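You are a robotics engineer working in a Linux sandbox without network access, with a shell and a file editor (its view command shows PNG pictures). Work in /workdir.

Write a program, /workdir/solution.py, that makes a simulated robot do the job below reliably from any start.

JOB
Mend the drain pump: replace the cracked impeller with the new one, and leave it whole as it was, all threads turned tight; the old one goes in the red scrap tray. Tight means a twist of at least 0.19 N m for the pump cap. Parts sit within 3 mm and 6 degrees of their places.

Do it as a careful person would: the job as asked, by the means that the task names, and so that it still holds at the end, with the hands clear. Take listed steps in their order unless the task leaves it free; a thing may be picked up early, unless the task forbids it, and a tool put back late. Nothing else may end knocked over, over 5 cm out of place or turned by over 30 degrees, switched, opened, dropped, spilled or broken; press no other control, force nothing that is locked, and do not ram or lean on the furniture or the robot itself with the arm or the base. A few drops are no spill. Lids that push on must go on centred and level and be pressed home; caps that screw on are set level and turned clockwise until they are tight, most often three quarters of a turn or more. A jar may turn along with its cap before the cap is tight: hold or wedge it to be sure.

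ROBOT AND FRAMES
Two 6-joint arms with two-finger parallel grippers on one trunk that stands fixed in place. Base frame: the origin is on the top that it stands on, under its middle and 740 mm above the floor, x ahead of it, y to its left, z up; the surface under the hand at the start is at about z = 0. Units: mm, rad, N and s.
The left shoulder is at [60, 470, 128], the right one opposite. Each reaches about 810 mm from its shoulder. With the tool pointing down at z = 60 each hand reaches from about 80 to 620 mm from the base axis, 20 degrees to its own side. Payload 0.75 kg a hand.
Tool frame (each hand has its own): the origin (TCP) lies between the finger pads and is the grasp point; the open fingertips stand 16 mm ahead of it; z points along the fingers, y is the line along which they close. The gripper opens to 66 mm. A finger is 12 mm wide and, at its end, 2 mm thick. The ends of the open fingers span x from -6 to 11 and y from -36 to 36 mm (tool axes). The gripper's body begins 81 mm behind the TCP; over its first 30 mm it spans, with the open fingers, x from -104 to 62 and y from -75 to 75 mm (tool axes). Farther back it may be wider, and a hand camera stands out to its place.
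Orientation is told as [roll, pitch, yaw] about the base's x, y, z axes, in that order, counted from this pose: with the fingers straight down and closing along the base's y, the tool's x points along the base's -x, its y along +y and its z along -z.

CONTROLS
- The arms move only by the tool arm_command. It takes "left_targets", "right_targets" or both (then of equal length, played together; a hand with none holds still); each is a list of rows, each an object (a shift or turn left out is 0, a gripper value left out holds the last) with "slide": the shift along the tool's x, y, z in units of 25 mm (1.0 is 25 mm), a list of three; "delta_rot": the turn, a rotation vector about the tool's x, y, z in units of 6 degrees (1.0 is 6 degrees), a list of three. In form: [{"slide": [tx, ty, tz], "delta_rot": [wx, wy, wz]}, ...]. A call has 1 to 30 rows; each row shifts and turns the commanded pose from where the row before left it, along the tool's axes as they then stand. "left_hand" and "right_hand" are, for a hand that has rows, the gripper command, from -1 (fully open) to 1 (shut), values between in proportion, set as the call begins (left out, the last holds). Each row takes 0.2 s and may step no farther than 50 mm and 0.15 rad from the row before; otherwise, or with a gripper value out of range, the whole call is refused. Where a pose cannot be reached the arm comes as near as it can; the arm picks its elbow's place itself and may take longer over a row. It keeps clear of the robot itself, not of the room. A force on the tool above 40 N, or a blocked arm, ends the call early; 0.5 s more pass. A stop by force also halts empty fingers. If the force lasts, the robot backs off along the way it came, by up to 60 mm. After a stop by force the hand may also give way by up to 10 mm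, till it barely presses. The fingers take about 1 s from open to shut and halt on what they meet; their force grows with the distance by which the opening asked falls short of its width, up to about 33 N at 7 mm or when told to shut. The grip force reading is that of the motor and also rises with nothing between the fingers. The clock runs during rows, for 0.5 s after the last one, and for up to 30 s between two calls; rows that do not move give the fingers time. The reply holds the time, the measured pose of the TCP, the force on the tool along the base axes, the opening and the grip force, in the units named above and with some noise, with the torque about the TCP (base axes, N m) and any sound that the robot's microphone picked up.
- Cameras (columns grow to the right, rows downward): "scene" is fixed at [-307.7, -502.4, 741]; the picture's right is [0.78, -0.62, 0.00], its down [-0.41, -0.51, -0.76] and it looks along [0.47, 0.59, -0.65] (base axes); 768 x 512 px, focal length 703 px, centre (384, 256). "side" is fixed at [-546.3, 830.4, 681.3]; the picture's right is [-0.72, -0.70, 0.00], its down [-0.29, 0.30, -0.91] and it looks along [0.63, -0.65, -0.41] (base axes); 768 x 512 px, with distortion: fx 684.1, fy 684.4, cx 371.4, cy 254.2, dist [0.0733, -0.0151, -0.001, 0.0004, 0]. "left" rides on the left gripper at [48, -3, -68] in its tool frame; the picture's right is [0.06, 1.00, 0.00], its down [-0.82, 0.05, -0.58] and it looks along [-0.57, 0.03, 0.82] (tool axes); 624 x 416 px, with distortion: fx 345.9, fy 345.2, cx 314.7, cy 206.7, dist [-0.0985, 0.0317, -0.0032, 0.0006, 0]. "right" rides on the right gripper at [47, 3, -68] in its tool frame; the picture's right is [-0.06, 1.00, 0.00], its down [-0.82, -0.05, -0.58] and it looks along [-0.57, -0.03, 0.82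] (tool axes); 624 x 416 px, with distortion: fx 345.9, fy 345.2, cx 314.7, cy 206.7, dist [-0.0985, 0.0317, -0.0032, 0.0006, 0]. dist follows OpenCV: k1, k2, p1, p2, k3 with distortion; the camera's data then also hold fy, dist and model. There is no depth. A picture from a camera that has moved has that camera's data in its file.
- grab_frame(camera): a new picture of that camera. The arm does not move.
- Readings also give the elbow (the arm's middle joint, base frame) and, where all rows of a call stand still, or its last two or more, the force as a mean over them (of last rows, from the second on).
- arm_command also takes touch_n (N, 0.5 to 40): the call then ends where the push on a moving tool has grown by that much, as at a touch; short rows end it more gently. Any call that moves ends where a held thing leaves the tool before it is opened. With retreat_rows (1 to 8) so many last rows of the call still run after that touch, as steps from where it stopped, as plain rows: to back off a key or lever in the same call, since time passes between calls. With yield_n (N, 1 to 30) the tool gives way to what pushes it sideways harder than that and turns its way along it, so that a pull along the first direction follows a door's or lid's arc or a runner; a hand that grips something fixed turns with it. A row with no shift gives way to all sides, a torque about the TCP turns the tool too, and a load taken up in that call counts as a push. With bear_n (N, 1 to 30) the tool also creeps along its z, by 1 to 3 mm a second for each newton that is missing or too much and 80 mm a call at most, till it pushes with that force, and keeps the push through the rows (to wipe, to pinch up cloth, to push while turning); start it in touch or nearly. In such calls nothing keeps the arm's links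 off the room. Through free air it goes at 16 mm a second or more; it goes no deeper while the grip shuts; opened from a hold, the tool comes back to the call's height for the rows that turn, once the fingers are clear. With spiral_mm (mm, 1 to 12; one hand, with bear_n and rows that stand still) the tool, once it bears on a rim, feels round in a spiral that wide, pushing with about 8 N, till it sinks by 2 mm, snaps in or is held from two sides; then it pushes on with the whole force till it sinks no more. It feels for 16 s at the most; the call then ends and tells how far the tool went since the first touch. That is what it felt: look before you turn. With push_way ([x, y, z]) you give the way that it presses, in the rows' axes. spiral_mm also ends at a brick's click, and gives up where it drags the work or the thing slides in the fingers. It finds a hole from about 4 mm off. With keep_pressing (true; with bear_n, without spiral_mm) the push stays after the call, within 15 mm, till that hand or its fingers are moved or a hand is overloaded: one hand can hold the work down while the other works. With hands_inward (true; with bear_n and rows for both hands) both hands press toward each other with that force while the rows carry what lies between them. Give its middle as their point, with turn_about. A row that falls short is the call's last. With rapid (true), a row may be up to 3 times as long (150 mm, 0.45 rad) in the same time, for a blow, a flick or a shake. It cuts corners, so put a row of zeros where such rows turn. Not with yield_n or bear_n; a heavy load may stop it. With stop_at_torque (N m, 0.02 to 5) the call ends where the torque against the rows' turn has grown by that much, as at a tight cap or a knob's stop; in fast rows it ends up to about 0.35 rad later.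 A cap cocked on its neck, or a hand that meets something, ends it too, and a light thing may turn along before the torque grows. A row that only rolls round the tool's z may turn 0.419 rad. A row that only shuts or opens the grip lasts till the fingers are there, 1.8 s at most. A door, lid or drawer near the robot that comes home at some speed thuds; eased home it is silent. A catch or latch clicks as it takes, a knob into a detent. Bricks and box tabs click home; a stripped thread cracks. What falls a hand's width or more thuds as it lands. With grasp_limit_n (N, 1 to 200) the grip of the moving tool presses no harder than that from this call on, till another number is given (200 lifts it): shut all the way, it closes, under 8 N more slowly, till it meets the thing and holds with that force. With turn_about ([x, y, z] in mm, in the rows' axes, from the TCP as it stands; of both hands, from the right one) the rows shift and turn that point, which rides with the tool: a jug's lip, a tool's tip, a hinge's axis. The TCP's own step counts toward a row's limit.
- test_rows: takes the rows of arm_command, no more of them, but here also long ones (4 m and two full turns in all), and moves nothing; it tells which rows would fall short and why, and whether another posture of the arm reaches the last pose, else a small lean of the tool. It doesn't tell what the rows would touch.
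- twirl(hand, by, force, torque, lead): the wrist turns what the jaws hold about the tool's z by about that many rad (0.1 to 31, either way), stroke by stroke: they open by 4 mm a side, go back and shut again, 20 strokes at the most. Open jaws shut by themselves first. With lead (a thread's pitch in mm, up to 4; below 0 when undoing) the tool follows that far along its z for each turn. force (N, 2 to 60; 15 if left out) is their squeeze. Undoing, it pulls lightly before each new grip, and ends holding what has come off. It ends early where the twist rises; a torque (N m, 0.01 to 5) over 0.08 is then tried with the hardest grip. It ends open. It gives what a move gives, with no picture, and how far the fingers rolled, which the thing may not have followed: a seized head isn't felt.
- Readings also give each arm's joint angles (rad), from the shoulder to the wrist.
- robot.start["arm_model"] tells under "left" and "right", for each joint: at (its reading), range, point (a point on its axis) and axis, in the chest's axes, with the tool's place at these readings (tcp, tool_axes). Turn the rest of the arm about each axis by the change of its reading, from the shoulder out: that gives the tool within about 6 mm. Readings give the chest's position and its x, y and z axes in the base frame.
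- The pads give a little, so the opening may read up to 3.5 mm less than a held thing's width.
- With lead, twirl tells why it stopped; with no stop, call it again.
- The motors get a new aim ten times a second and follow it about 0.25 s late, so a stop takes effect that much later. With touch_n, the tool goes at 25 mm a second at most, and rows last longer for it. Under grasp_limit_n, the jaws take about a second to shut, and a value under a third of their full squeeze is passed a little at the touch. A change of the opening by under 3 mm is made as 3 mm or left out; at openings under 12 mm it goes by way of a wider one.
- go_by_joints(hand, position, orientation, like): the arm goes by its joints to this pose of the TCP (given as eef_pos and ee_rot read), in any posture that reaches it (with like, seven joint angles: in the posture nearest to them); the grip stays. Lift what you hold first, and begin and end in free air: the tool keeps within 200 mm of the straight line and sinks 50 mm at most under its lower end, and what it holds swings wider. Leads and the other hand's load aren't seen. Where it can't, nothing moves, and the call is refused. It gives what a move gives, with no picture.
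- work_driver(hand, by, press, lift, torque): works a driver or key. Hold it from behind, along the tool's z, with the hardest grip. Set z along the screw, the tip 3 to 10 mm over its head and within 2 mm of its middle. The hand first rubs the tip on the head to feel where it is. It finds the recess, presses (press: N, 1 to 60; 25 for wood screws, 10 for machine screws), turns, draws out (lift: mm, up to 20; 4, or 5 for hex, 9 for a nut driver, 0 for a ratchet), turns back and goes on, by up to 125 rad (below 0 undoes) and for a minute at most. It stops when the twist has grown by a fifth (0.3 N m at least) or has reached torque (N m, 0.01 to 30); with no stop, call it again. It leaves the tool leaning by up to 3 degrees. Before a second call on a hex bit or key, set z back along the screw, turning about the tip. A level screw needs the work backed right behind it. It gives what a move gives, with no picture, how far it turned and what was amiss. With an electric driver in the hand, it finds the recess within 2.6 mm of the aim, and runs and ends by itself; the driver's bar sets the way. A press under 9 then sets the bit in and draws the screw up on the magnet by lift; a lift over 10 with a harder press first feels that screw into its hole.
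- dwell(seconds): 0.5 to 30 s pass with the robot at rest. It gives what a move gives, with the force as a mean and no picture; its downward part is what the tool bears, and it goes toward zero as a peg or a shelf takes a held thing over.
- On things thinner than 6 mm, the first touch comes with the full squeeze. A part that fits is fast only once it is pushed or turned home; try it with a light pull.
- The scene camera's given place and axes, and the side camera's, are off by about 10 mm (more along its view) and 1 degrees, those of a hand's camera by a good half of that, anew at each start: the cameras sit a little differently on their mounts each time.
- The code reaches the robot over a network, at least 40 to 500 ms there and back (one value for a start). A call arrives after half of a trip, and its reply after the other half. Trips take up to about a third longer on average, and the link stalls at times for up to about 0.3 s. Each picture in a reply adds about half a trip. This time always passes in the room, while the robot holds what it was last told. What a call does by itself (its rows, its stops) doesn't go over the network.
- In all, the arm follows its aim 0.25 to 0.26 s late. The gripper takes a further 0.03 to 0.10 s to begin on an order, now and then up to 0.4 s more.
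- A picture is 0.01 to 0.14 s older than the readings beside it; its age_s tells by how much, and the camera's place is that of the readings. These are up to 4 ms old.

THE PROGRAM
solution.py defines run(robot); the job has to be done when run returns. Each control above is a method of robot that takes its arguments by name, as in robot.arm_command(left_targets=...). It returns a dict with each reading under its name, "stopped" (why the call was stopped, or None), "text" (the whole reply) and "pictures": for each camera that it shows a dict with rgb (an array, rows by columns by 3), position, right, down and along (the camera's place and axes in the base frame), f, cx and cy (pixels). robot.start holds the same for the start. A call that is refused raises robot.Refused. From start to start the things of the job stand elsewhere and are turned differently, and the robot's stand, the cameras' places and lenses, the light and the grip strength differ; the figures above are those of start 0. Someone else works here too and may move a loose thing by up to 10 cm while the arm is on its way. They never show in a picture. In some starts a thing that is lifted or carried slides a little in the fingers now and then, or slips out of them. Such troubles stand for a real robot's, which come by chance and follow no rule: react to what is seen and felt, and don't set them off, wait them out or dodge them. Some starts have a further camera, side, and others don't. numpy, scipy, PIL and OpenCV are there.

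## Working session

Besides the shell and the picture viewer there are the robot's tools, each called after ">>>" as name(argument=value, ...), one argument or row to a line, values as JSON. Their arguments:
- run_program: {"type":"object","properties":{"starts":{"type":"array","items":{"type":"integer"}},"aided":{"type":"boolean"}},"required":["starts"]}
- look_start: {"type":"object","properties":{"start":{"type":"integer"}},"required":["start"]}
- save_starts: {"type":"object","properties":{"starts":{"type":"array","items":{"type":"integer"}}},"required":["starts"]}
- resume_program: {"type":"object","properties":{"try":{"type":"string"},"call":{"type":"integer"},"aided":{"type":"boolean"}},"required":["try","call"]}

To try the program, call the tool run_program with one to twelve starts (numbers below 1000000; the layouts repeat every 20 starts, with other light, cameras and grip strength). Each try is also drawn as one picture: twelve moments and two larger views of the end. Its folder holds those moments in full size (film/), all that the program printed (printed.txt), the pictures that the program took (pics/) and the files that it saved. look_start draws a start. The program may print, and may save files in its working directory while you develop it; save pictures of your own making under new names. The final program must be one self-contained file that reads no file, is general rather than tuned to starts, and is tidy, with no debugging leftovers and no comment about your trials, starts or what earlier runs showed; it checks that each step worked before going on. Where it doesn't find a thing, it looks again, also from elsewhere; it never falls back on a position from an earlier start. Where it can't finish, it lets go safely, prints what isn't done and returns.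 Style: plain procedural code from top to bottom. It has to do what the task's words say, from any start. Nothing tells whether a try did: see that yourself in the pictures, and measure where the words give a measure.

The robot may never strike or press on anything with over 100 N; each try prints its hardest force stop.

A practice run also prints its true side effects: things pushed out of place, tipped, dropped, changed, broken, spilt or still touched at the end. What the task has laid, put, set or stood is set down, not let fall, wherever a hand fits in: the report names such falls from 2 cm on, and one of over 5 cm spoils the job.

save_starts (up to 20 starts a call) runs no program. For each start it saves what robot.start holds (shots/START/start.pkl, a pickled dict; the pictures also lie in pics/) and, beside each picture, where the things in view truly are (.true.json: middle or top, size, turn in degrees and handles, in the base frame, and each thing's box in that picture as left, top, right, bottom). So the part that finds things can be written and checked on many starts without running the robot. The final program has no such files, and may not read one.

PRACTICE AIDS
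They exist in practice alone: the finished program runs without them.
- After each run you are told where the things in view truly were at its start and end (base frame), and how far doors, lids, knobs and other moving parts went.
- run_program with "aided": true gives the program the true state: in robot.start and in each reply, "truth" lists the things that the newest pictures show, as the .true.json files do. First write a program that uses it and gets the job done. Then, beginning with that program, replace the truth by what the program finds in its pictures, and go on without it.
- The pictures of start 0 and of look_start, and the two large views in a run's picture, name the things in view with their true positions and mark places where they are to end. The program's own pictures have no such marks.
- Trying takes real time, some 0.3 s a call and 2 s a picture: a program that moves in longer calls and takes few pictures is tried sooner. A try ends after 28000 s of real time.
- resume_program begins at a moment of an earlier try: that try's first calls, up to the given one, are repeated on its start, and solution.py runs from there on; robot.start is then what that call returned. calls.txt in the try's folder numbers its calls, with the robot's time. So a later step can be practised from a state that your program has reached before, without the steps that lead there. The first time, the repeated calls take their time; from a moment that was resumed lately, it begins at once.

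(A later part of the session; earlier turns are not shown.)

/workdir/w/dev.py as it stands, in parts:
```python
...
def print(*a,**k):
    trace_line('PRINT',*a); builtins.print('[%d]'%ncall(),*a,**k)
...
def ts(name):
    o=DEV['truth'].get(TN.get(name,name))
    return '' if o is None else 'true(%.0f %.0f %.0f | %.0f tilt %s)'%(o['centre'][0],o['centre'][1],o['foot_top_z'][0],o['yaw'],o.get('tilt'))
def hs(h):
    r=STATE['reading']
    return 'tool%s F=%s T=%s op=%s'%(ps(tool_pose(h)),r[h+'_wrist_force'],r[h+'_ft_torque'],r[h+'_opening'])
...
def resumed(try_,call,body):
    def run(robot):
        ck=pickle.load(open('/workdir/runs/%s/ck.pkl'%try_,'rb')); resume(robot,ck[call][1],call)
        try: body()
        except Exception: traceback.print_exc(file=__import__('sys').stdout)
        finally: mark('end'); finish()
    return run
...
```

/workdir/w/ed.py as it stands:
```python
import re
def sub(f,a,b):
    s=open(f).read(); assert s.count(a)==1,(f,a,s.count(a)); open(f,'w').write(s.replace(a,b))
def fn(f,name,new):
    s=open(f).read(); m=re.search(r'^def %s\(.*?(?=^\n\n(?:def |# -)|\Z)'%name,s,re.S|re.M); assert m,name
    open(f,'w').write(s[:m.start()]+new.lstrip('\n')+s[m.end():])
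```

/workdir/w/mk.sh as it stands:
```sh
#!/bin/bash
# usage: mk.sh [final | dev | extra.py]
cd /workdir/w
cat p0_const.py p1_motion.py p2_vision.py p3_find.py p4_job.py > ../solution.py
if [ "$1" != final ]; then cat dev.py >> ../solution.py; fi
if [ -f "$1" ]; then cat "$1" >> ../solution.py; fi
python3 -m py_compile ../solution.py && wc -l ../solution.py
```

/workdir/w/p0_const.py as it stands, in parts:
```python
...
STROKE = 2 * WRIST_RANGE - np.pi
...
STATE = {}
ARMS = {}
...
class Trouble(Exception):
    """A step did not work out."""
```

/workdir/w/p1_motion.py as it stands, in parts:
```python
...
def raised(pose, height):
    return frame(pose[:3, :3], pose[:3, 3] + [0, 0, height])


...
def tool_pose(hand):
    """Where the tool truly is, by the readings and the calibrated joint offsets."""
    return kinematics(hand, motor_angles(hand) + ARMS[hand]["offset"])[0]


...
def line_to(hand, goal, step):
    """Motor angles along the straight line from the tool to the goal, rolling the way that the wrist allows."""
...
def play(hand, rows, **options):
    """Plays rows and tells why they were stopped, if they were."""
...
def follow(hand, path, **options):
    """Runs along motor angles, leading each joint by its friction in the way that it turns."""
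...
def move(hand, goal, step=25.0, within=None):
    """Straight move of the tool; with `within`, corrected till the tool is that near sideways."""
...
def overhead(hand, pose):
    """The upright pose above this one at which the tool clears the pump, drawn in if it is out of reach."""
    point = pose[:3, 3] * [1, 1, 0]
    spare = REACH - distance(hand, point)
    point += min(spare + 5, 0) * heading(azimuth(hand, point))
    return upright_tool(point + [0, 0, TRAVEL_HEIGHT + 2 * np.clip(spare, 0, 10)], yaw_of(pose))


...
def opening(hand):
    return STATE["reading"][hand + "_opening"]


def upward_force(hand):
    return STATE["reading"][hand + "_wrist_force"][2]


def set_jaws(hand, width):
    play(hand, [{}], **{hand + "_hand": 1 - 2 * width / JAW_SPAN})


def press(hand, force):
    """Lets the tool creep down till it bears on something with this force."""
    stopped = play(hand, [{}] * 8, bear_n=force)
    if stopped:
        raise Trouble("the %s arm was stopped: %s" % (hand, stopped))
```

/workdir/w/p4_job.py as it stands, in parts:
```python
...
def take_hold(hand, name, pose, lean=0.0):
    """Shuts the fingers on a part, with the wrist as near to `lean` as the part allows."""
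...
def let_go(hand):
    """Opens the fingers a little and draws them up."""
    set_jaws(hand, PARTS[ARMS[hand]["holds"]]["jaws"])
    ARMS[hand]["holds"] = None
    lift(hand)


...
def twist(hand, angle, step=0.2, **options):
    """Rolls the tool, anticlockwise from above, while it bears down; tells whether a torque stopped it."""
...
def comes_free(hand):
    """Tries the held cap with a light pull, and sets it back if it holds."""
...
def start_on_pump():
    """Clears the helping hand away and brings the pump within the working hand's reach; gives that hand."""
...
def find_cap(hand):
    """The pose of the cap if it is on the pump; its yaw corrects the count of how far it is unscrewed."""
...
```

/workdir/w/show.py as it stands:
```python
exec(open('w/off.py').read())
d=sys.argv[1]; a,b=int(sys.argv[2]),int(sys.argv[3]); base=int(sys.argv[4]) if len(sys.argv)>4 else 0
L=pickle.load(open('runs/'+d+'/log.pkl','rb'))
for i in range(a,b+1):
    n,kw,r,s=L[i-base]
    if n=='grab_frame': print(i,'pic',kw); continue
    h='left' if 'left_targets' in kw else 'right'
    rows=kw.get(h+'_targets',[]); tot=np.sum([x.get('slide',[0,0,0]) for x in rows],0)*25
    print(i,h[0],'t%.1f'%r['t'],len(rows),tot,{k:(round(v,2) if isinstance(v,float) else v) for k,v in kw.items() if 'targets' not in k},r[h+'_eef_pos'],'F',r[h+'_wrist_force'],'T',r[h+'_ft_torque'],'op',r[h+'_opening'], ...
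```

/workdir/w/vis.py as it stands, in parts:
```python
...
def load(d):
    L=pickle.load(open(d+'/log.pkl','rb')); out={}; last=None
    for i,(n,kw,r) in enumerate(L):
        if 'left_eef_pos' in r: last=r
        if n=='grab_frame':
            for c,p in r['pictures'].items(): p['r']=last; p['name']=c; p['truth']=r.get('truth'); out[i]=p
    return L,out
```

```bash
cd /workdir; for d in runs/020_* runs/021_*; do grep -B1 "comes_free" $d/trace.txt | cut -c1-150 | sed "s/^/$(basename $d) /"; done
```

```text
020_start10   [116 t=199] twist['left', 2.48] False tool(244.8 37.7 139.8 | -35.6 tilt 1.5) F=[0.2, -1.7, 7.0] T=[0.26, -0.05, -0.08] op=12.9
020_start10   [117 t=201] comes_free['left'] True tool(244.4 39.0 148.1 | -35.2 tilt 0.7) F=[-3.9, 6.4, -2.8] T=[-0.23, -0.08, -0.03] op=12.9
020_start12   [150 t=229] twist['left', 2.48] False tool(354.5 13.4 140.0 | 2.8 tilt 1.1) F=[-4.7, 6.7, 7.8] T=[-0.11, -0.19, -0.1] op=13.1
020_start12   [151 t=231] comes_free['left'] True tool(354.3 13.6 144.8 | 3.3 tilt 0.1) F=[-8.5, 14.0, -5.2] T=[-0.14, -0.13, 0.01] op=13.1
020_start17   [144 t=236] twist['left', 2.48] False tool(268.8 17.8 137.3 | -38.1 tilt 1.7) F=[0.0, -0.2, 8.6] T=[0.35, -0.18, -0.1] op=13.0
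020_start17   [145 t=238] comes_free['left'] True tool(267.7 20.0 144.0 | -37.3 tilt 0.8) F=[-4.6, 9.2, -3.3] T=[-0.17, -0.14, -0.01] op=13.0
020_start6   [129 t=201] twist['left', 2.48] False tool(191.0 94.2 140.4 | -26.4 tilt 0.4) F=[-1.3, 3.9, 4.3] T=[0.16, -0.04, -0.05] op=12.9
020_start6   [130 t=203] comes_free['left'] True tool(191.6 96.0 148.9 | -26.0 tilt 0.4) F=[0.4, -2.0, -4.7] T=[-0.21, 0.01, -0.02] op=12.9
020_start8   [131 t=205] twist['left', 2.48] False tool(281.7 -0.7 142.4 | -43.6 tilt 0.4) F=[-6.2, 13.3, 3.6] T=[-0.22, -0.26, -0.06] op=13.3
020_start8   [132 t=207] comes_free['left'] True tool(281.6 0.2 146.7 | -43.0 tilt 0.2) F=[-4.1, 8.8, -4.6] T=[-0.14, -0.11, -0.01] op=13.3
020_start9   [120 t=191] twist['left', 2.48] False tool(203.2 -8.5 138.2 | 24.7 tilt 1.4) F=[2.5, -8.0, 11.3] T=[0.48, 0.03, -0.04] op=12.9
020_start9   [121 t=193] comes_free['left'] True tool(202.3 -6.6 145.7 | 25.2 tilt 0.6) F=[-3.0, 8.3, -4.0] T=[-0.22, -0.15, 0.0] op=12.9
021_start11   [133 t=212] twist['left', 2.48] False tool(248.2 11.8 141.5 | -50.0 tilt 1.6) F=[3.0, -7.2, 10.0] T=[0.44, -0.11, -0.07] op=12.9
021_start11   [134 t=214] comes_free['left'] True tool(246.5 14.7 149.3 | -49.2 tilt 0.6) F=[-3.5, 8.0, -4.4] T=[-0.15, -0.02, -0.03] op=12.9
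021_start13   [127 t=250] twist['left', 2.48] False tool(305.7 58.6 139.5 | -10.4 tilt 1.1) F=[2.9, -3.8, 11.3] T=[0.41, 0.03, -0.07] op=13.0
021_start13   [128 t=252] comes_free['left'] True tool(304.6 60.3 146.3 | -9.8 tilt 0.4) F=[-0.4, 0.3, -0.5] T=[0.22, 0.05, -0.02] op=13.0
021_start14   [129 t=210] twist['left', 2.48] False tool(218.9 42.1 140.4 | 39.8 tilt 0.3) F=[0.3, -1.4, 10.4] T=[0.1, 0.03, -0.09] op=12.9
021_start14   [130 t=212] comes_free['left'] True tool(218.4 44.1 146.9 | 40.6 tilt 0.9) F=[0.0, 0.5, -5.3] T=[-0.23, -0.05, 0.04] op=12.9
021_start16   [132 t=213] twist['left', 2.48] False tool(252.4 27.9 137.0 | -23.1 tilt 0.2) F=[1.6, -0.3, 9.7] T=[0.06, 0.27, -0.08] op=12.9
021_start16   [133 t=215] comes_free['left'] True tool(250.7 31.0 141.2 | -22.3 tilt 1.0) F=[0.6, -0.2, -5.7] T=[-0.18, -0.15, -0.03] op=12.9
021_start18   [131 t=216] twist['left', 2.48] False tool(214.5 -3.1 143.5 | 42.7 tilt 1.4) F=[-1.4, 2.7, 3.0] T=[0.07, -0.04, -0.04] op=13.3
021_start18   [132 t=218] comes_free['left'] True tool(214.0 -1.8 151.2 | 43.4 tilt 0.9) F=[-3.1, 9.8, -3.8] T=[-0.18, -0.08, 0.02] op=13.3
021_start19   [136 t=244] twist['left', 2.48] False tool(194.2 4.1 139.2 | -38.3 tilt 0.2) F=[-0.6, 1.2, 8.3] T=[0.18, 0.11, -0.09] op=12.9
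021_start19   [137 t=246] comes_free['left'] True tool(194.3 5.5 147.7 | -37.7 tilt 0.6) F=[-1.7, 4.0, -4.2] T=[-0.22, 0.03, -0.02] op=12.9
021_start35   [147 t=264] twist['left', 2.48] False tool(378.5 26.3 139.1 | 4.1 tilt 0.3) F=[-1.6, 0.5, 2.2] T=[-0.32, -0.14, -0.01] op=13.0
021_start35   [148 t=266] comes_free['left'] True tool(378.4 26.6 150.6 | 4.7 tilt 0.4) F=[-9.3, 12.9, -4.8] T=[-0.19, -0.18, 0.01] op=13.0
021_start37   [139 t=212] twist['left', 2.48] False tool(310.5 -15.9 141.3 | -13.1 tilt 1.8) F=[0.6, -2.1, 5.4] T=[0.23, -0.13, 0.04] op=12.9
021_start37   [140 t=214] comes_free['left'] True tool(310.7 -16.4 141.8 | -12.7 tilt 0.3) F=[-7.5, 14.4, 0.7] T=[-0.17, -0.17, -0.02] op=12.9
```

```bash
cd /workdir/w; cat > x4.py <<'EOF'

def body():
    hand=STATE['worker']
    start_on_pump()
    pose=find_cap(hand)
    take_hold(hand,'cap',pose,-STROKE/2)
    twist(hand,STROKE)
    print('before',hs(hand))
    z=tool_pose(hand)[2,3]
    for k in range(8):
        play(hand,[{'slide':[0,0,-0.2]}]+[{}]*2)
        STATE['robot'].grab_frame(camera=hand)
        print('pulled',5*(k+1),hs(hand),ts('pump'))
        if tool_pose(hand)[2,3]>z+10: break
    press(hand,3); press(hand,3)
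    let_go(hand)
run=resumed('022_start20',35,body)
EOF
./mk.sh x4.py
```

```text
1383 ../solution.py
```

>>> resume_program(
  try="022_start20",
  call=35,
  aided=true,
)

```text
start 20: the program ran to its end; ended at 86 s after 30 calls; force stops 0; side effects: none; picture: runs/025_start20/film.png
truly, at the start (base frame, mm): drain pump middle [255.0, 39.0, 54.0], turned -66.0 degrees; new impeller middle [204.0, 296.0, 17.0], turned -108.0 degrees; pump cap middle [255.0, 39.0, 115.0], turned -66.0 degrees; pump scrap top [257.0, -250.0, 4.0], turned -70.0 degrees; pump leaflet middle [509.0, 132.0, 133.0], turned -95.0 degrees; red scrap tray middle [257.0, -250.0, 6.0], turned -70.0 degrees; green spares tray middle [259.0, 325.0, 6.0], turned -108.0 degrees
truly, at the end (base frame, mm): drain pump middle [253.0, 44.0, 54.0], turned -65.0 degrees; new impeller middle [204.0, 296.0, 17.0], turned -108.0 degrees; pump cap middle [253.0, 44.0, 116.0], turned 76.0 degrees; pump scrap top [257.0, -250.0, 4.0], turned -70.0 degrees; pump leaflet middle [509.0, 132.0, 133.0], turned -95.0 degrees; red scrap tray middle [257.0, -250.0, 6.0], turned -70.0 degrees; green spares tray middle [259.0, 325.0, 6.0], turned -108.0 degrees
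[45] before tool(260.3 42.5 135.2 | 75.5 tilt 0.4) F=[-2.7, 0.4, 6.5] T=[0.09, -0.16, -0.08] op=13.0
[47] pulled 5 tool(260.4 42.5 135.3 | 75.6 tilt 0.3) F=[-2.5, 3.3, -1.8] T=[-0.33, -0.24, -0.09] op=12.9 true(255 39 0 | -66 tilt 0)
[49] pulled 10 tool(260.4 42.7 135.3 | 75.7 tilt 0.1) F=[-1.2, 0.4, -7.9] T=[-0.45, -0.21, -0.06] op=12.9 true(255 39 0 | -66 tilt 0)
[51] pulled 15 tool(260.2 44.7 135.4 | 76.3 tilt 1.0) F=[-2.4, 4.4, -13.5] T=[-0.45, -0.22, 0.0] op=13.0 true(255 42 0 | -65 tilt 0)
[53] pulled 20 tool(259.2 47.4 135.4 | 76.2 tilt 2.1) F=[-4.3, 6.7, -17.0] T=[-0.41, -0.28, -0.01] op=13.0 true(254 44 0 | -65 tilt 0)
[55] pulled 25 tool(259.4 50.1 136.2 | 76.3 tilt 3.1) F=[-5.5, 11.7, -22.3] T=[-0.39, -0.21, 0.02] op=13.0 true(254 48 0 | -66 tilt 0)
[57] pulled 30 tool(259.4 50.6 139.4 | 76.4 tilt 3.4) F=[-5.9, 12.5, -23.5] T=[-0.23, -0.11, 0.0] op=13.0 true(253 49 2 | -66 tilt 1)
[59] pulled 35 tool(259.9 49.6 144.3 | 76.5 tilt 3.4) F=[-5.6, 12.8, -23.1] T=[-0.25, -0.09, 0.0] op=13.0 true(253 48 6 | -66 tilt 1)
[61] pulled 40 tool(260.1 49.0 148.7 | 76.5 tilt 3.5) F=[-6.3, 12.6, -23.2] T=[-0.25, -0.1, 0.04] op=13.0 true(253 48 11 | -66 tilt 1)
```

```bash
cd /workdir; python3 - <<'EOF'
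import pickle,glob,numpy as np
# upward force after upward moves with something held
for d in sorted(glob.glob('runs/02[01]_*')):
    L=pickle.load(open(d+'/log.pkl','rb')); out=[]
    for i,(n,kw,r,s) in enumerate(L):
        if n!='arm_command': continue
        h='left' if 'left_targets' in kw else 'right'
        rows=kw[h+'_targets']; tot=np.sum([x.get('slide',[0,0,0]) for x in rows],0)*25
        if tot[2]<-10 and 10.5<r[h+'_opening']<17.5 and 120<r[h+'_eef_pos'][2]<200 and np.hypot(*tot[:2])<12: out.append(r[h+'_wrist_force'][2])
    print(d,min(out),max(out),len(out))
EOF
```

```text
runs/020_start10 -5.3 -1.2 9
runs/020_start12 -6.2 -4.8 8
runs/020_start17 -5.7 0.7 7
runs/020_start6 -5.1 -2.8 9
runs/020_start8 -4.7 1.8 8
runs/020_start9 -5.8 -4.0 5
runs/021_start11 -5.6 -4.0 5
runs/021_start13 -4.8 -0.5 8
runs/021_start14 -5.6 -4.3 9
runs/021_start16 -6.0 1.5 14
runs/021_start18 -5.4 -3.8 4
runs/021_start19 -4.9 -3.7 9
runs/021_start35 -6.0 0.1 11
runs/021_start37 -6.3 -5.1 6
```

```bash
cd /workdir/w; python3 - <<'EOF'
from ed import *
fn('p4_job.py','comes_free','''def comes_free(hand):
    """Pulls at the held cap till it rises or the pull has grown; sets it back if it holds."""
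    height = tool_pose(hand)[2, 3]
    for pull in (14, 6, 6, 6):
        move(hand, raised(tool_pose(hand), pull), step=3)
        if upward_force(hand) < -12:
            break
        if tool_pose(hand)[2, 3] > height + 4:
            return True
    press(hand, 3)
    return False
''')
EOF
cat > x3.py <<'EOF'

# practice only: lets each part go once during a lift, to see how it lands and how the program recovers
DROPPED={}
_lift=lift
def drop(hand,name,what):
    play(hand,[{'slide':[0,0,-0.1]}]*2,**{hand+'_hand':1-2*20/66}); play(hand,[{}]*3)
    STATE['robot'].grab_frame(camera=hand)
    print('DROP',name,what,ts(name),'pump',ts('pump'))
def lift(hand):
    name=ARMS[hand]['holds']; here=tool_pose(hand)
    if name and opening(hand)>10 and here[2,3]<160:
        key=(name,bool(here[2,3]>70))
        if key not in DROPPED:
            rng=np.random.default_rng(int(abs(here[0,3])*1000)); h=DROPPED[key]=rng.uniform(15,70 if key[1] else 110)
            goal=overhead(hand,here); h=min(h,goal[2,3]-here[2,3])
            follow(hand,line_to(hand,raised(here,h),10)); drop(hand,name,'from %.0f %s'%(h,'pump' if key[1] else 'table'))
            follow(hand,line_to(hand,goal,10)); set_jaws(hand,0)
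            raise Trouble('the held thing left the tool (practice)')
    _lift(hand)
EOF
./mk.sh x3.py
```

```text
1389 ../solution.py
```

>>> run_program(
  starts=[20,21,23,26,29,12],
  aided=true,
)

```text
start 20: the program ran to its end; ended at 1026 s after 661 calls; force stops 0; side effects: none; picture: runs/026_start20/film.png
truly, at the start (base frame, mm): drain pump middle [255.0, 39.0, 54.0], turned -66.0 degrees; new impeller middle [204.0, 296.0, 17.0], turned -108.0 degrees; pump cap middle [255.0, 39.0, 115.0], turned -66.0 degrees; pump scrap top [257.0, -250.0, 4.0], turned -70.0 degrees; pump leaflet middle [509.0, 132.0, 133.0], turned -95.0 degrees; red scrap tray middle [257.0, -250.0, 6.0], turned -70.0 degrees; green spares tray middle [259.0, 325.0, 6.0], turned -108.0 degrees
truly, at the end (base frame, mm): drain pump middle [255.0, 42.0, 54.0], turned -65.0 degrees; new impeller middle [255.0, 42.0, 73.0], turned -155.0 degrees; pump cap middle [255.0, 42.0, 115.0], turned -86.0 degrees; cracked impeller middle [257.0, -247.0, 17.0], turned -126.0 degrees; pump scrap top [257.0, -250.0, 4.0], turned -70.0 degrees; green spares tray middle [259.0, 325.0, 6.0], turned -108.0 degrees; red scrap tray middle [257.0, -250.0, 6.0], turned -70.0 degrees; pump leaflet middle [509.0, 132.0, 133.0], turned -95.0 degrees; blue tape gun middle [61.0, 744.0, 29.0], turned 10.0 degrees
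[137] DROP cap from 18 pump true(255 39 106 | -149 tilt 0) pump true(255 39 0 | -66 tilt 0)
[139] take cap off: the held thing left the tool (practice)
[178] DROP strainer from 34 pump true(254 42 88 | -65 tilt 0) pump true(255 42 0 | -65 tilt 0)
[180] take strainer out: the held thing left the tool (practice)
[223] DROP cracked impeller from 18 pump true(255 42 60 | -65 tilt 0) pump true(255 42 0 | -65 tilt 0)
[225] scrap old impeller: the held thing left the tool (practice)
[285] scrap old impeller: the fingers missed the cracked impeller
[314] DROP cracked impeller from 47 table true(116 14 0 | -85 tilt 0) pump true(255 42 0 | -65 tilt 0)
[316] scrap old impeller: the held thing left the tool (practice)
[373] DROP new impeller from 50 table true(206 297 4 | -108 tilt 0) pump true(255 42 0 | -65 tilt 0)
[375] put impeller in: the held thing left the tool (practice)
[432] DROP strainer from 41 table true(96 178 0 | -83 tilt 0) pump true(255 42 0 | -65 tilt 0)
[434] put strainer in: the held thing left the tool (practice)
[497] DROP cap from 66 table true(200 184 0 | -88 tilt 0) pump true(255 42 0 | -65 tilt 0)
[499] screw cap on: the held thing left the tool (practice)
[521] screw cap on: the cap does not sit right in the fingers
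[661] The pump is mended.

start 21: the program ran to its end; ended at 368 s after 220 calls; force stops 0; side effects: none; picture: runs/026_start21/film.png
truly, at the start (base frame, mm): drain pump middle [309.0, 20.0, 54.0], turned -109.0 degrees; new impeller middle [209.0, 259.0, 17.0], turned -77.0 degrees; pump cap middle [309.0, 20.0, 115.0], turned -109.0 degrees; pump scrap top [269.0, -226.0, 4.0], turned -80.0 degrees; pump leaflet middle [530.0, 65.0, 133.0], turned -85.0 degrees; green spares tray middle [240.0, 312.0, 6.0], turned -77.0 degrees; red scrap tray middle [269.0, -226.0, 6.0], turned -80.0 degrees
truly, at the end (base frame, mm): drain pump middle [309.0, 20.0, 54.0], turned -109.0 degrees; new impeller middle [209.0, 259.0, 17.0], turned -77.0 degrees; coin strainer middle [309.0, 20.0, 103.0], turned -106.0 degrees; pump cap middle [210.0, 130.0, 17.0], turned -65.0 degrees; cracked impeller middle [309.0, 20.0, 73.0], turned -109.0 degrees; pump scrap top [269.0, -226.0, 4.0], turned -80.0 degrees; pump leaflet middle [530.0, 65.0, 133.0], turned -85.0 degrees; red scrap tray middle [269.0, -226.0, 6.0], turned -80.0 degrees; green spares tray middle [240.0, 312.0, 6.0], turned -77.0 degrees
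[139] DROP cap from 36 pump true(309 20 106 | 164 tilt 0) pump true(309 20 0 | -109 tilt 0)
[141] take cap off: the held thing left the tool (practice)
[181] DROP strainer from 51 pump true(309 20 77 | -106 tilt 23) pump true(309 20 0 | -109 tilt 0)
[183] take strainer out: the held thing left the tool (practice)
[192] take strainer out: the strainer lies askew in the pump
[201] take strainer out: the strainer lies askew in the pump
[210] take strainer out: the strainer lies askew in the pump
[219] take strainer out: the strainer lies askew in the pump
[220] Not done: take strainer out, scrap old impeller, put impeller in, put strainer in, screw cap on, tidy up

start 23: the program ran to its end; ended at 810 s after 579 calls; force stops 0; side effects: none; picture: runs/026_start23/film.png
truly, at the start (base frame, mm): drain pump middle [156.0, 1.0, 54.0], turned -70.0 degrees; new impeller middle [215.0, 205.0, 17.0], turned -80.0 degrees; pump cap middle [156.0, 1.0, 115.0], turned -70.0 degrees; pump scrap top [260.0, -231.0, 4.0], turned -93.0 degrees; pump leaflet middle [506.0, 64.0, 133.0], turned -81.0 degrees; red scrap tray middle [260.0, -231.0, 6.0], turned -93.0 degrees; green spares tray middle [249.0, 257.0, 6.0], turned -80.0 degrees
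truly, at the end (base frame, mm): drain pump middle [156.0, 1.0, 54.0], turned -70.0 degrees; new impeller middle [156.0, 1.0, 73.0], turned -71.0 degrees; pump cap middle [156.0, 1.0, 115.0], turned -59.0 degrees; cracked impeller middle [259.0, -231.0, 17.0], turned -139.0 degrees; pump scrap top [260.0, -231.0, 4.0], turned -93.0 degrees; green spares tray middle [249.0, 257.0, 6.0], turned -80.0 degrees; red scrap tray middle [260.0, -231.0, 6.0], turned -93.0 degrees; blue tape gun middle [61.0, 694.0, 29.0], turned 10.0 degrees
[133] DROP cap from 28 pump true(156 1 106 | -151 tilt 0) pump true(156 1 0 | -70 tilt 0)
[135] take cap off: the held thing left the tool (practice)
[177] DROP strainer from 49 pump true(156 1 88 | -74 tilt 0) pump true(156 1 0 | -70 tilt 0)
[179] take strainer out: the held thing left the tool (practice)
[246] DROP cracked impeller from 34 pump true(156 1 60 | -72 tilt 0) pump true(156 1 0 | -70 tilt 0)
[248] scrap old impeller: the held thing left the tool (practice)
[303] DROP new impeller from 88 table true(215 207 4 | -83 tilt 0) pump true(156 1 0 | -70 tilt 0)
[305] put impeller in: the held thing left the tool (practice)
[365] DROP strainer from 25 table true(268 261 4 | -45 tilt 0) pump true(156 1 0 | -70 tilt 0)
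[367] put strainer in: the held thing left the tool (practice)
[429] DROP cap from 60 table true(110 176 0 | -79 tilt 0) pump true(156 1 0 | -70 tilt 0)
[431] screw cap on: the held thing left the tool (practice)
[579] The pump is mended.

start 26: the program ran to its end; ended at 927 s after 613 calls; force stops 0; side effects: none; picture: runs/026_start26/film.png
truly, at the start (base frame, mm): drain pump middle [196.0, 98.0, 54.0], turned -111.0 degrees; new impeller middle [236.0, 327.0, 17.0], turned -116.0 degrees; pump cap middle [196.0, 98.0, 115.0], turned -111.0 degrees; pump scrap top [335.0, -175.0, 4.0], turned -104.0 degrees; red scrap tray middle [335.0, -175.0, 6.0], turned -104.0 degrees; green spares tray middle [293.0, 349.0, 6.0], turned -116.0 degrees; pump leaflet middle [597.0, 106.0, 133.0], turned -90.0 degrees
truly, at the end (base frame, mm): drain pump middle [196.0, 98.0, 54.0], turned -111.0 degrees; new impeller middle [196.0, 99.0, 73.0], turned 160.0 degrees; pump cap middle [196.0, 98.0, 115.0], turned -115.0 degrees; cracked impeller middle [335.0, -168.0, 17.0], turned -128.0 degrees; pump scrap top [335.0, -175.0, 4.0], turned -104.0 degrees; green spares tray middle [293.0, 349.0, 6.0], turned -116.0 degrees; red scrap tray middle [335.0, -175.0, 6.0], turned -104.0 degrees; blue tape gun middle [111.0, 794.0, 29.0], turned 10.0 degrees
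[127] take cap off: the left hand met something on its way down
[147] DROP cap from 26 pump true(196 98 106 | 122 tilt 0) pump true(196 98 0 | -111 tilt 0)
[149] take cap off: the held thing left the tool (practice)
[191] DROP strainer from 57 pump true(196 97 88 | -118 tilt 0) pump true(196 98 0 | -111 tilt 0)
[193] take strainer out: the held thing left the tool (practice)
[235] DROP cracked impeller from 42 pump true(196 98 60 | -111 tilt 0) pump true(196 98 0 | -111 tilt 0)
[237] scrap old impeller: the held thing left the tool (practice)
[265] scrap old impeller: the right arm was stopped: stopped in row 4 (right hand): the arm was blocked; the commanded pose is now the measured one
[291] DROP cracked impeller from 104 table true(164 -41 0 | -81 tilt 0) pump true(196 98 0 | -111 tilt 0)
[293] scrap old impeller: the held thing left the tool (practice)
[295] scrap old impeller: the right arm was stopped: stopped in row 14 (right hand): the arm was blocked (upper arm on something outside); the commanded pose is now the measured one
[354] DROP new impeller from 40 table true(235 332 4 | -117 tilt 0) pump true(196 98 0 | -111 tilt 0)
[356] put impeller in: the held thing left the tool (practice)
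[418] DROP strainer from 42 table true(313 318 4 | -88 tilt 0) pump true(196 98 0 | -111 tilt 0)
[420] put strainer in: the held thing left the tool (practice)
[480] DROP cap from 51 table true(103 219 0 | 103 tilt 0) pump true(196 98 0 | -111 tilt 0)
[482] screw cap on: the held thing left the tool (practice)
[613] The pump is mended.

start 29: the program ran to its end; ended at 401 s after 220 calls; force stops 0; side effects: none; picture: runs/026_start29/film.png
truly, at the start (base frame, mm): drain pump middle [215.0, -2.0, 54.0], turned -67.0 degrees; new impeller middle [158.0, 187.0, 17.0], turned -95.0 degrees; pump cap middle [215.0, -2.0, 115.0], turned -67.0 degrees; pump scrap top [232.0, -235.0, 4.0], turned -85.0 degrees; pump leaflet middle [465.0, -125.0, 133.0], turned -95.0 degrees; red scrap tray middle [232.0, -235.0, 6.0], turned -85.0 degrees; green spares tray middle [204.0, 229.0, 6.0], turned -95.0 degrees
truly, at the end (base frame, mm): drain pump middle [215.0, -2.0, 54.0], turned -67.0 degrees; new impeller middle [158.0, 187.0, 17.0], turned -95.0 degrees; coin strainer middle [215.0, -2.0, 103.0], turned -68.0 degrees; pump cap middle [222.0, 247.0, 21.0], turned -54.0 degrees; cracked impeller middle [215.0, -2.0, 73.0], turned -67.0 degrees; pump scrap top [232.0, -235.0, 4.0], turned -85.0 degrees; green spares tray middle [204.0, 229.0, 6.0], turned -95.0 degrees; pump leaflet middle [465.0, -125.0, 133.0], turned -95.0 degrees; red scrap tray middle [232.0, -235.0, 6.0], turned -85.0 degrees
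[140] DROP cap from 36 pump true(215 -2 106 | -153 tilt 0) pump true(215 -2 0 | -67 tilt 0)
[142] take cap off: the held thing left the tool (practice)
[181] DROP strainer from 49 pump true(215 -2 84 | -68 tilt 16) pump true(215 -2 0 | -67 tilt 0)
[183] take strainer out: the held thing left the tool (practice)
[192] take strainer out: the strainer lies askew in the pump
[201] take strainer out: the strainer lies askew in the pump
[210] take strainer out: the strainer lies askew in the pump
[219] take strainer out: the strainer lies askew in the pump
[220] Not done: take strainer out, scrap old impeller, put impeller in, put strainer in, screw cap on, tidy up

start 12: the program ran to its end; ended at 982 s after 667 calls; force stops 0; side effects: none; picture: runs/026_start12/film.png
truly, at the start (base frame, mm): drain pump middle [359.0, 14.0, 54.0], turned -95.0 degrees; new impeller middle [209.0, 279.0, 17.0], turned -122.0 degrees; pump cap middle [359.0, 14.0, 115.0], turned -95.0 degrees; pump scrap top [314.0, -234.0, 4.0], turned -90.0 degrees; green spares tray middle [268.0, 294.0, 6.0], turned -122.0 degrees; red scrap tray middle [314.0, -234.0, 6.0], turned -90.0 degrees; pump leaflet middle [542.0, 40.0, 133.0], turned -90.0 degrees
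truly, at the end (base frame, mm): drain pump middle [358.0, 14.0, 54.0], turned -95.0 degrees; new impeller middle [358.0, 14.0, 73.0], turned 175.0 degrees; pump cap middle [358.0, 14.0, 115.0], turned -98.0 degrees; cracked impeller middle [312.0, -232.0, 17.0], turned -136.0 degrees; pump scrap top [314.0, -234.0, 4.0], turned -90.0 degrees; green spares tray middle [268.0, 294.0, 6.0], turned -122.0 degrees; red scrap tray middle [314.0, -234.0, 6.0], turned -90.0 degrees; blue tape gun middle [61.0, 744.0, 29.0], turned 10.0 degrees
[140] DROP cap from 21 pump true(359 14 106 | 179 tilt 0) pump true(359 14 0 | -95 tilt 0)
[142] take cap off: the held thing left the tool (practice)
[191] DROP strainer from 44 pump true(358 13 88 | -97 tilt 0) pump true(358 14 0 | -95 tilt 0)
[193] take strainer out: the held thing left the tool (practice)
[242] DROP cracked impeller from 51 pump true(358 14 60 | -94 tilt 0) pump true(358 14 0 | -95 tilt 0)
[244] scrap old impeller: the held thing left the tool (practice)
[305] scrap old impeller: the fingers missed the cracked impeller
[336] DROP cracked impeller from 55 table true(194 -81 0 | -78 tilt 0) pump true(358 14 0 | -95 tilt 0)
[338] scrap old impeller: the held thing left the tool (practice)
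[394] DROP new impeller from 31 table true(206 281 4 | -123 tilt 0) pump true(358 14 0 | -95 tilt 0)
[396] put impeller in: the held thing left the tool (practice)
[459] DROP strainer from 94 table true(275 243 4 | -83 tilt 0) pump true(358 14 0 | -95 tilt 0)
[461] put strainer in: the held thing left the tool (practice)
[530] DROP cap from 46 table true(139 185 0 | -80 tilt 0) pump true(358 14 0 | -95 tilt 0)
[532] screw cap on: the held thing left the tool (practice)
[667] The pump is mended.
```

```bash
cd /workdir; awk '/\[2[4-9][0-9] t=|\[30[0-9] t=|PRINT/' runs/026_start26/trace.txt | cut -c1-230 | sed -n 6,60p; python3 w/show.py 026_start26 255 299 | cut -c1-220
```

```text
PRINT DROP cracked impeller from 42 pump true(196 98 60 | -111 tilt 0) pump true(196 98 0 | -111 tilt 0)
PRINT scrap old impeller: the held thing left the tool (practice)
  [240 t=368] find_room['left', 'cracked impeller'] [151.62 -46.29   0.  ]
  [243 t=372] find_pump['left'] (191.4 93.9 0.0 | 68.0 tilt 0.0) true(196 98 0 | -111 tilt 0) off=[ 0.03 -0.17  0.08  3.32 -0.77 -1.44]
  [246 t=375] find_in_pump['left', 'cracked impeller'] (191.2 93.3 59.9 | 68.5 tilt 0.0)true(196 98 60 | -111 tilt 0)
  [246 t=375] > pick_up['left', 'cracked impeller']
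    [252 t=384] take_hold['left', 'cracked impeller'] tool(190.6 91.0 92.5 | -111.5 tilt 0.1) F=[-0.1, -1.1, 7.0] T=[0.05, -0.04, -0.02] op=13.6 tcp in part [-2.36 -0.02 32.55] tilt [-0.05 -0.04]
    [254 t=387] measure_hold['left'] tcp in part [-1.86 -0.01 31.57] tilt [-0.2  -0.16] held(191.1 95.0 150.1 | 68.4 tilt 0.8)true(196 99 149 | -111 tilt 0)
  [254 t=387] > set_down['left']
    [258 t=396] press['left', 3.0] tool(151.8 -48.3 33.3 | -80.3 tilt 0.6) F=[0.6, -2.3, 10.8] T=[0.24, 0.03, 0.02] op=13.6 held(151.6 -46.7 1.7 | 99.7 tilt 0.4)
  [263 t=406] calibrate_mount['right'] True [ 47.15   0.42 -57.33]
  [265 t=409] move['right']{'step': 30, 'within': None} RAISED Trouble('the right arm was stopped: stopped in row 4 (right hand): the arm was blocked; the commanded pose is now the measured one')
  [265 t=409] find_pump['right'] RAISED Trouble('the right arm was stopped: stopped in row 4 (right hand): the arm was blocked; the commanded pose is now the measured one')
  [265 t=409] calibrate_arm['right'] RAISED Trouble('the right arm was stopped: stopped in row 4 (right hand): the arm was blocked; the commanded pose is now the measured one')
[265 t=409] scrap_old_impeller[] RAISED Trouble('the right arm was stopped: stopped in row 4 (right hand): the arm was blocked; the commanded pose is now the measured one')
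PRINT scrap old impeller: the right arm was stopped: stopped in row 4 (right hand): the arm was blocked; the commanded pose is now the measured one
[266 t=410] > scrap_old_impeller[]
  [270 t=416] find_room['left', 'cracked impeller'] [201.36 -46.05   0.  ]
  [270 t=416] find_in_pump['left', 'cracked impeller'] Nonetrue(159 -41 0 | -80 tilt 0)
  [275 t=424] find_tray['red tray', 'right'] (336.0 -164.0 0.0 | 72.0 tilt 0.0)true(335 -175 0 | -104 tilt 0)
  [277 t=426] is_scrapped['right'] False true(159 -41 0 | -80 tilt 0)
  [282 t=432] find_outside['right', 'cracked impeller'] (153.7 -35.1 2.4 | 6.0 tilt 0.0)true(159 -41 0 | -80 tilt 0)
  [282 t=432] > pick_up['right', 'cracked impeller']
    [287 t=439] take_hold['right', 'cracked impeller'] tool(152.8 -34.7 34.9 | 96.3 tilt 0.4) F=[-1.3, -4.4, 1.9] T=[0.23, -0.07, 0.05] op=13.6 tcp in part [ 0.09  0.47 32.46] tilt [0.4  0.17]
PRINT DROP cracked impeller from 104 table true(164 -41 0 | -81 tilt 0) pump true(196 98 0 | -111 tilt 0)
  [293 t=448] pick_up['right', 'cracked impeller'] RAISED Trouble('the held thing left the tool (practice)')
[293 t=448] scrap_old_impeller[] RAISED Trouble('the held thing left the tool (practice)')
PRINT scrap old impeller: the held thing left the tool (practice)
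[294 t=449] > scrap_old_impeller[]
  [295 t=452] move['right']{'step': 30, 'within': None} RAISED Trouble('the right arm was stopped: stopped in row 14 (right hand): the arm was blocked (upper arm on something outside); the commanded pose is now the measured one')
[295 t=452] scrap_old_impeller[] RAISED Trouble('the right arm was stopped: stopped in row 14 (right hand): the arm was blocked (upper arm on something outside); the commanded pose is now the measured one')
PRINT scrap old impeller: the right arm was stopped: stopped in row 14 (right hand): the arm was blocked (upper arm on something outside); the commanded pose is now the measured one
[296 t=453] > scrap_old_impeller[]
  [302 t=461] find_room['left', 'cracked impeller'] [301.36   3.95   0.  ]
  [302 t=461] find_in_pump['left', 'cracked impeller'] Nonetrue(164 -41 0 | -81 tilt 0)
  [307 t=469] find_tray['red tray', 'right'] (332.0 -164.0 0.0 | 72.0 tilt 0.0)true(335 -175 0 | -104 tilt 0)
  [309 t=471] is_scrapped['right'] False true(164 -41 0 | -81 tilt 0)
PRINT DROP new impeller from 40 table true(235 332 4 | -117 tilt 0) pump true(196 98 0 | -111 tilt 0)
PRINT put impeller in: the held thing left the tool (practice)
PRINT DROP strainer from 42 table true(313 318 4 | -88 tilt 0) pump true(196 98 0 | -111 tilt 0)
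PRINT put strainer in: the held thing left the tool (practice)
PRINT DROP cap from 51 table true(103 219 0 | 103 tilt 0) pump true(196 98 0 | -111 tilt 0)
PRINT screw cap on: the held thing left the tool (practice)
PRINT The pump is mended.
255 l t389.6 7 [-145.11  -19.93   -0.69] {} [162.7, -45.5, 185.9] F [-3.0, 14.4, -5.3] T [-0.16, 0.01, -0.03] op 13.6 23.7 
256 l t391.3 5 [  2.08  -4.51 116.87] {} [165.2, -45.8, 72.8] F [0.7, -2.7, 3.1] T [0.2, -0.03, -0.01] op 13.6 23.5 
257 l t393.4 7 [ 2.4  -5.56 28.78] {'touch_n': 15} [162.9, -43.1, 44.0] F [-0.1, 0.0, 2.0] T [0.13, -0.05, 0.01] op 13.6 23.9 
258 l t395.7 8 [0 0 0] {'bear_n': 3} [162.6, -43.9, 32.5] F [0.6, -2.3, 10.8] T [0.24, 0.03, 0.02] op 13.6 23.9 
259 l t396.7 1 [0 0 0] {'left_hand': 0.21} [162.7, -43.0, 29.5] F [0.8, -2.8, 7.9] T [0.22, 0.05, 0.02] op 25.2 0.1 
260 l t400.8 17 [  -1.26    9.63 -156.26] {} [163.8, -42.1, 181.8] F [-2.7, 13.9, -5.1] T [-0.17, 0.02, -0.04] op 25.6 0.0 
261 l t405.3 19 [333.81 379.2  -46.03] {} [287.2, 456.9, 244.0] F [-3.2, -0.1, -4.4] T [-0.05, -0.18, 0.01] op 25.6 0.1 
262 r t406.2 1 [0 0 0] {'right_hand': -1.0} [284.9, -447.7, 251.7] F [-0.4, 0.4, 0.1] T [-0.04, -0.01, -0.02] op 66.0 0.1 
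263 pic {'camera': 'right'}
264 r t407.4 1 [0 0 0] {'right_hand': -1.0} [284.9, -447.7, 251.7] F [0.3, 1.3, -0.7] T [0.0, -0.01, 0.0] op 66.0 0.1 
265 r t408.8 18 [-314.95  367.14   71.24] {} [275.2, -387.0, 240.6] F [0.8, 0.9, -2.4] T [0.01, -0.17, -0.03] op 66.0 0.0 stopped in row 4 (right hand): the arm was blocked; the commanded pose
266 l t409.9 1 [0 0 0] {'left_hand': -0.14} [287.5, 457.0, 244.5] F [-1.0, -0.3, -1.2] T [0.0, -0.14, 0.03] op 37.6 0.1 
267 l t414.0 17 [-271.85 -372.05   25.41] {} [154.4, 6.9, 191.0] F [-2.5, 10.9, -3.5] T [-0.17, -0.01, 0.01] op 37.6 0.1 
268 pic {'camera': 'left'}
269 l t415.5 3 [-9.16 45.37 -5.28] {} [201.4, 8.0, 199.3] F [-2.9, 10.2, -3.5] T [-0.15, -0.11, -0.03] op 37.6 0.0 
270 pic {'camera': 'left'}
271 l t419.9 17 [300.15 334.12 -31.8 ] {} [285.6, 456.5, 243.2] F [-3.2, -0.1, -4.1] T [0.11, -0.17, 0.0] op 37.6 0.0 
272 r t422.4 9 [-201.17  126.69  -16.04] {} [343.5, -161.2, 256.2] F [-2.8, -3.9, -2.1] T [-0.02, 0.09, 0.02] op 66.0 0.0 
273 pic {'camera': 'right'}
274 r t424.3 5 [103.1   -0.24  -9.71] {} [275.5, -233.5, 264.2] F [4.7, 6.6, 3.7] T [-0.2, 0.07, -0.02] op 66.0 0.0 
275 pic {'camera': 'right'}
276 r t426.3 4 [-43.61   2.92  72.04] {} [302.9, -201.7, 198.5] F [0.6, 0.0, 2.6] T [-0.07, 0.17, -0.01] op 66.0 0.1 
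277 pic {'camera': 'right'}
278 r t427.5 1 [0 0 0] {'right_hand': -1.0} [302.8, -201.7, 198.3] F [-0.1, -0.6, 3.0] T [-0.1, 0.18, 0.02] op 66.0 0.1 
279 r t429.8 8 [-11.94 191.11  -3.3 ] {} [140.0, -97.7, 196.9] F [-1.6, -6.4, -4.3] T [0.21, -0.02, 0.0] op 66.0 0.0 
280 pic {'camera': 'right'}
281 r t431.7 5 [-39.19  -1.5  100.51] {} [148.8, -57.7, 99.5] F [0.4, -0.2, 1.9] T [-0.15, 0.08, 0.03] op 66.0 0.1 
282 pic {'camera': 'right'}
283 r t433.3 1 [0 0 0] {'right_hand': 0.21} [148.9, -57.7, 98.5] F [-0.8, -2.6, 1.4] T [0.03, 0.01, 0.02] op 26.0 0.1 
284 r t434.8 4 [-26.63  -1.79  36.44] {} [153.1, -33.0, 60.0] F [-1.8, -8.0, -0.3] T [0.14, -0.11, 0.03] op 26.0 0.0 
285 r t436.7 6 [ 2.19 -0.21 26.17] {'touch_n': 15} [155.1, -32.0, 37.7] F [0.4, 1.6, 3.5] T [-0.18, 0.12, -0.04] op 26.0 0.1 
286 r t437.8 2 [1.21 4.27 2.21] {} [153.5, -33.2, 36.1] F [0.2, 1.4, 2.6] T [0.0, -0.04, 0.04] op 26.0 0.1 
287 r t439.0 1 [0 0 0] {'right_hand': 1.0} [152.8, -34.7, 34.9] F [-1.3, -4.4, 1.9] T [0.23, -0.07, 0.05] op 13.6 24.5 
288 r t442.1 12 [  -2.5    -0.56 -115.9 ] {} [152.4, -36.2, 135.8] F [0.4, 1.3, -4.3] T [0.18, -0.02, 0.0] op 13.6 24.2 
289 r t443.2 2 [ 0.  0. -5.] {'right_hand': 0.39} [152.6, -36.3, 140.9] F [1.1, 2.4, -3.9] T [0.18, 0.01, -0.01] op 19.6 0.0 
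290 r t444.4 3 [0 0 0] {} [152.6, -36.1, 141.4] F [-0.6, 1.9, -4.2] T [0.2, 0.03, -0.03] op 19.6 0.1 
291 pic {'camera': 'right'}
292 r t446.6 6 [ -0.79  -0.77 -43.62] {} [153.2, -34.3, 185.3] F [1.1, 2.1, -3.9] T [0.19, 0.02, -0.01] op 19.6 0.0 
293 r t447.8 1 [0 0 0] {'right_hand': 1.0} [153.2, -34.4, 186.3] F [1.1, 4.8, -0.7] T [-0.1, 0.09, -0.01] op 0.0 18.8 
294 r t449.0 1 [0 0 0] {'right_hand': 0.21} [153.2, -34.5, 186.9] F [0.4, 5.8, -0.2] T [-0.12, 0.04, -0.01] op 26.0 0.0 
295 r t452.3 16 [ 300.32 -277.67  -58.27] {} [253.8, -337.3, 231.3] F [0.4, 0.6, 0.0] T [-0.11, 0.13, 0.01] op 26.0 0.1 stopped in row 14 (right hand): the arm was blocked (upper arm on some
296 r t453.4 1 [0 0 0] {'right_hand': -0.15} [252.9, -335.5, 231.4] F [0.5, 0.8, 1.0] T [-0.15, 0.1, -0.03] op 38.0 0.0 
297 l t457.5 17 [-270.43 -371.07   28.12] {} [154.4, 7.1, 191.1] F [-2.0, 9.9, -3.8] T [-0.18, 0.03, 0.0] op 37.6 0.0 
298 pic {'camera': 'left'}
299 l t459.1 3 [-9.32 45.32 -5.23] {} [201.7, 8.3, 199.3] F [-3.5, 9.8, -4.6] T [-0.18, -0.1, -0.01] op 37.6 0.1 
```

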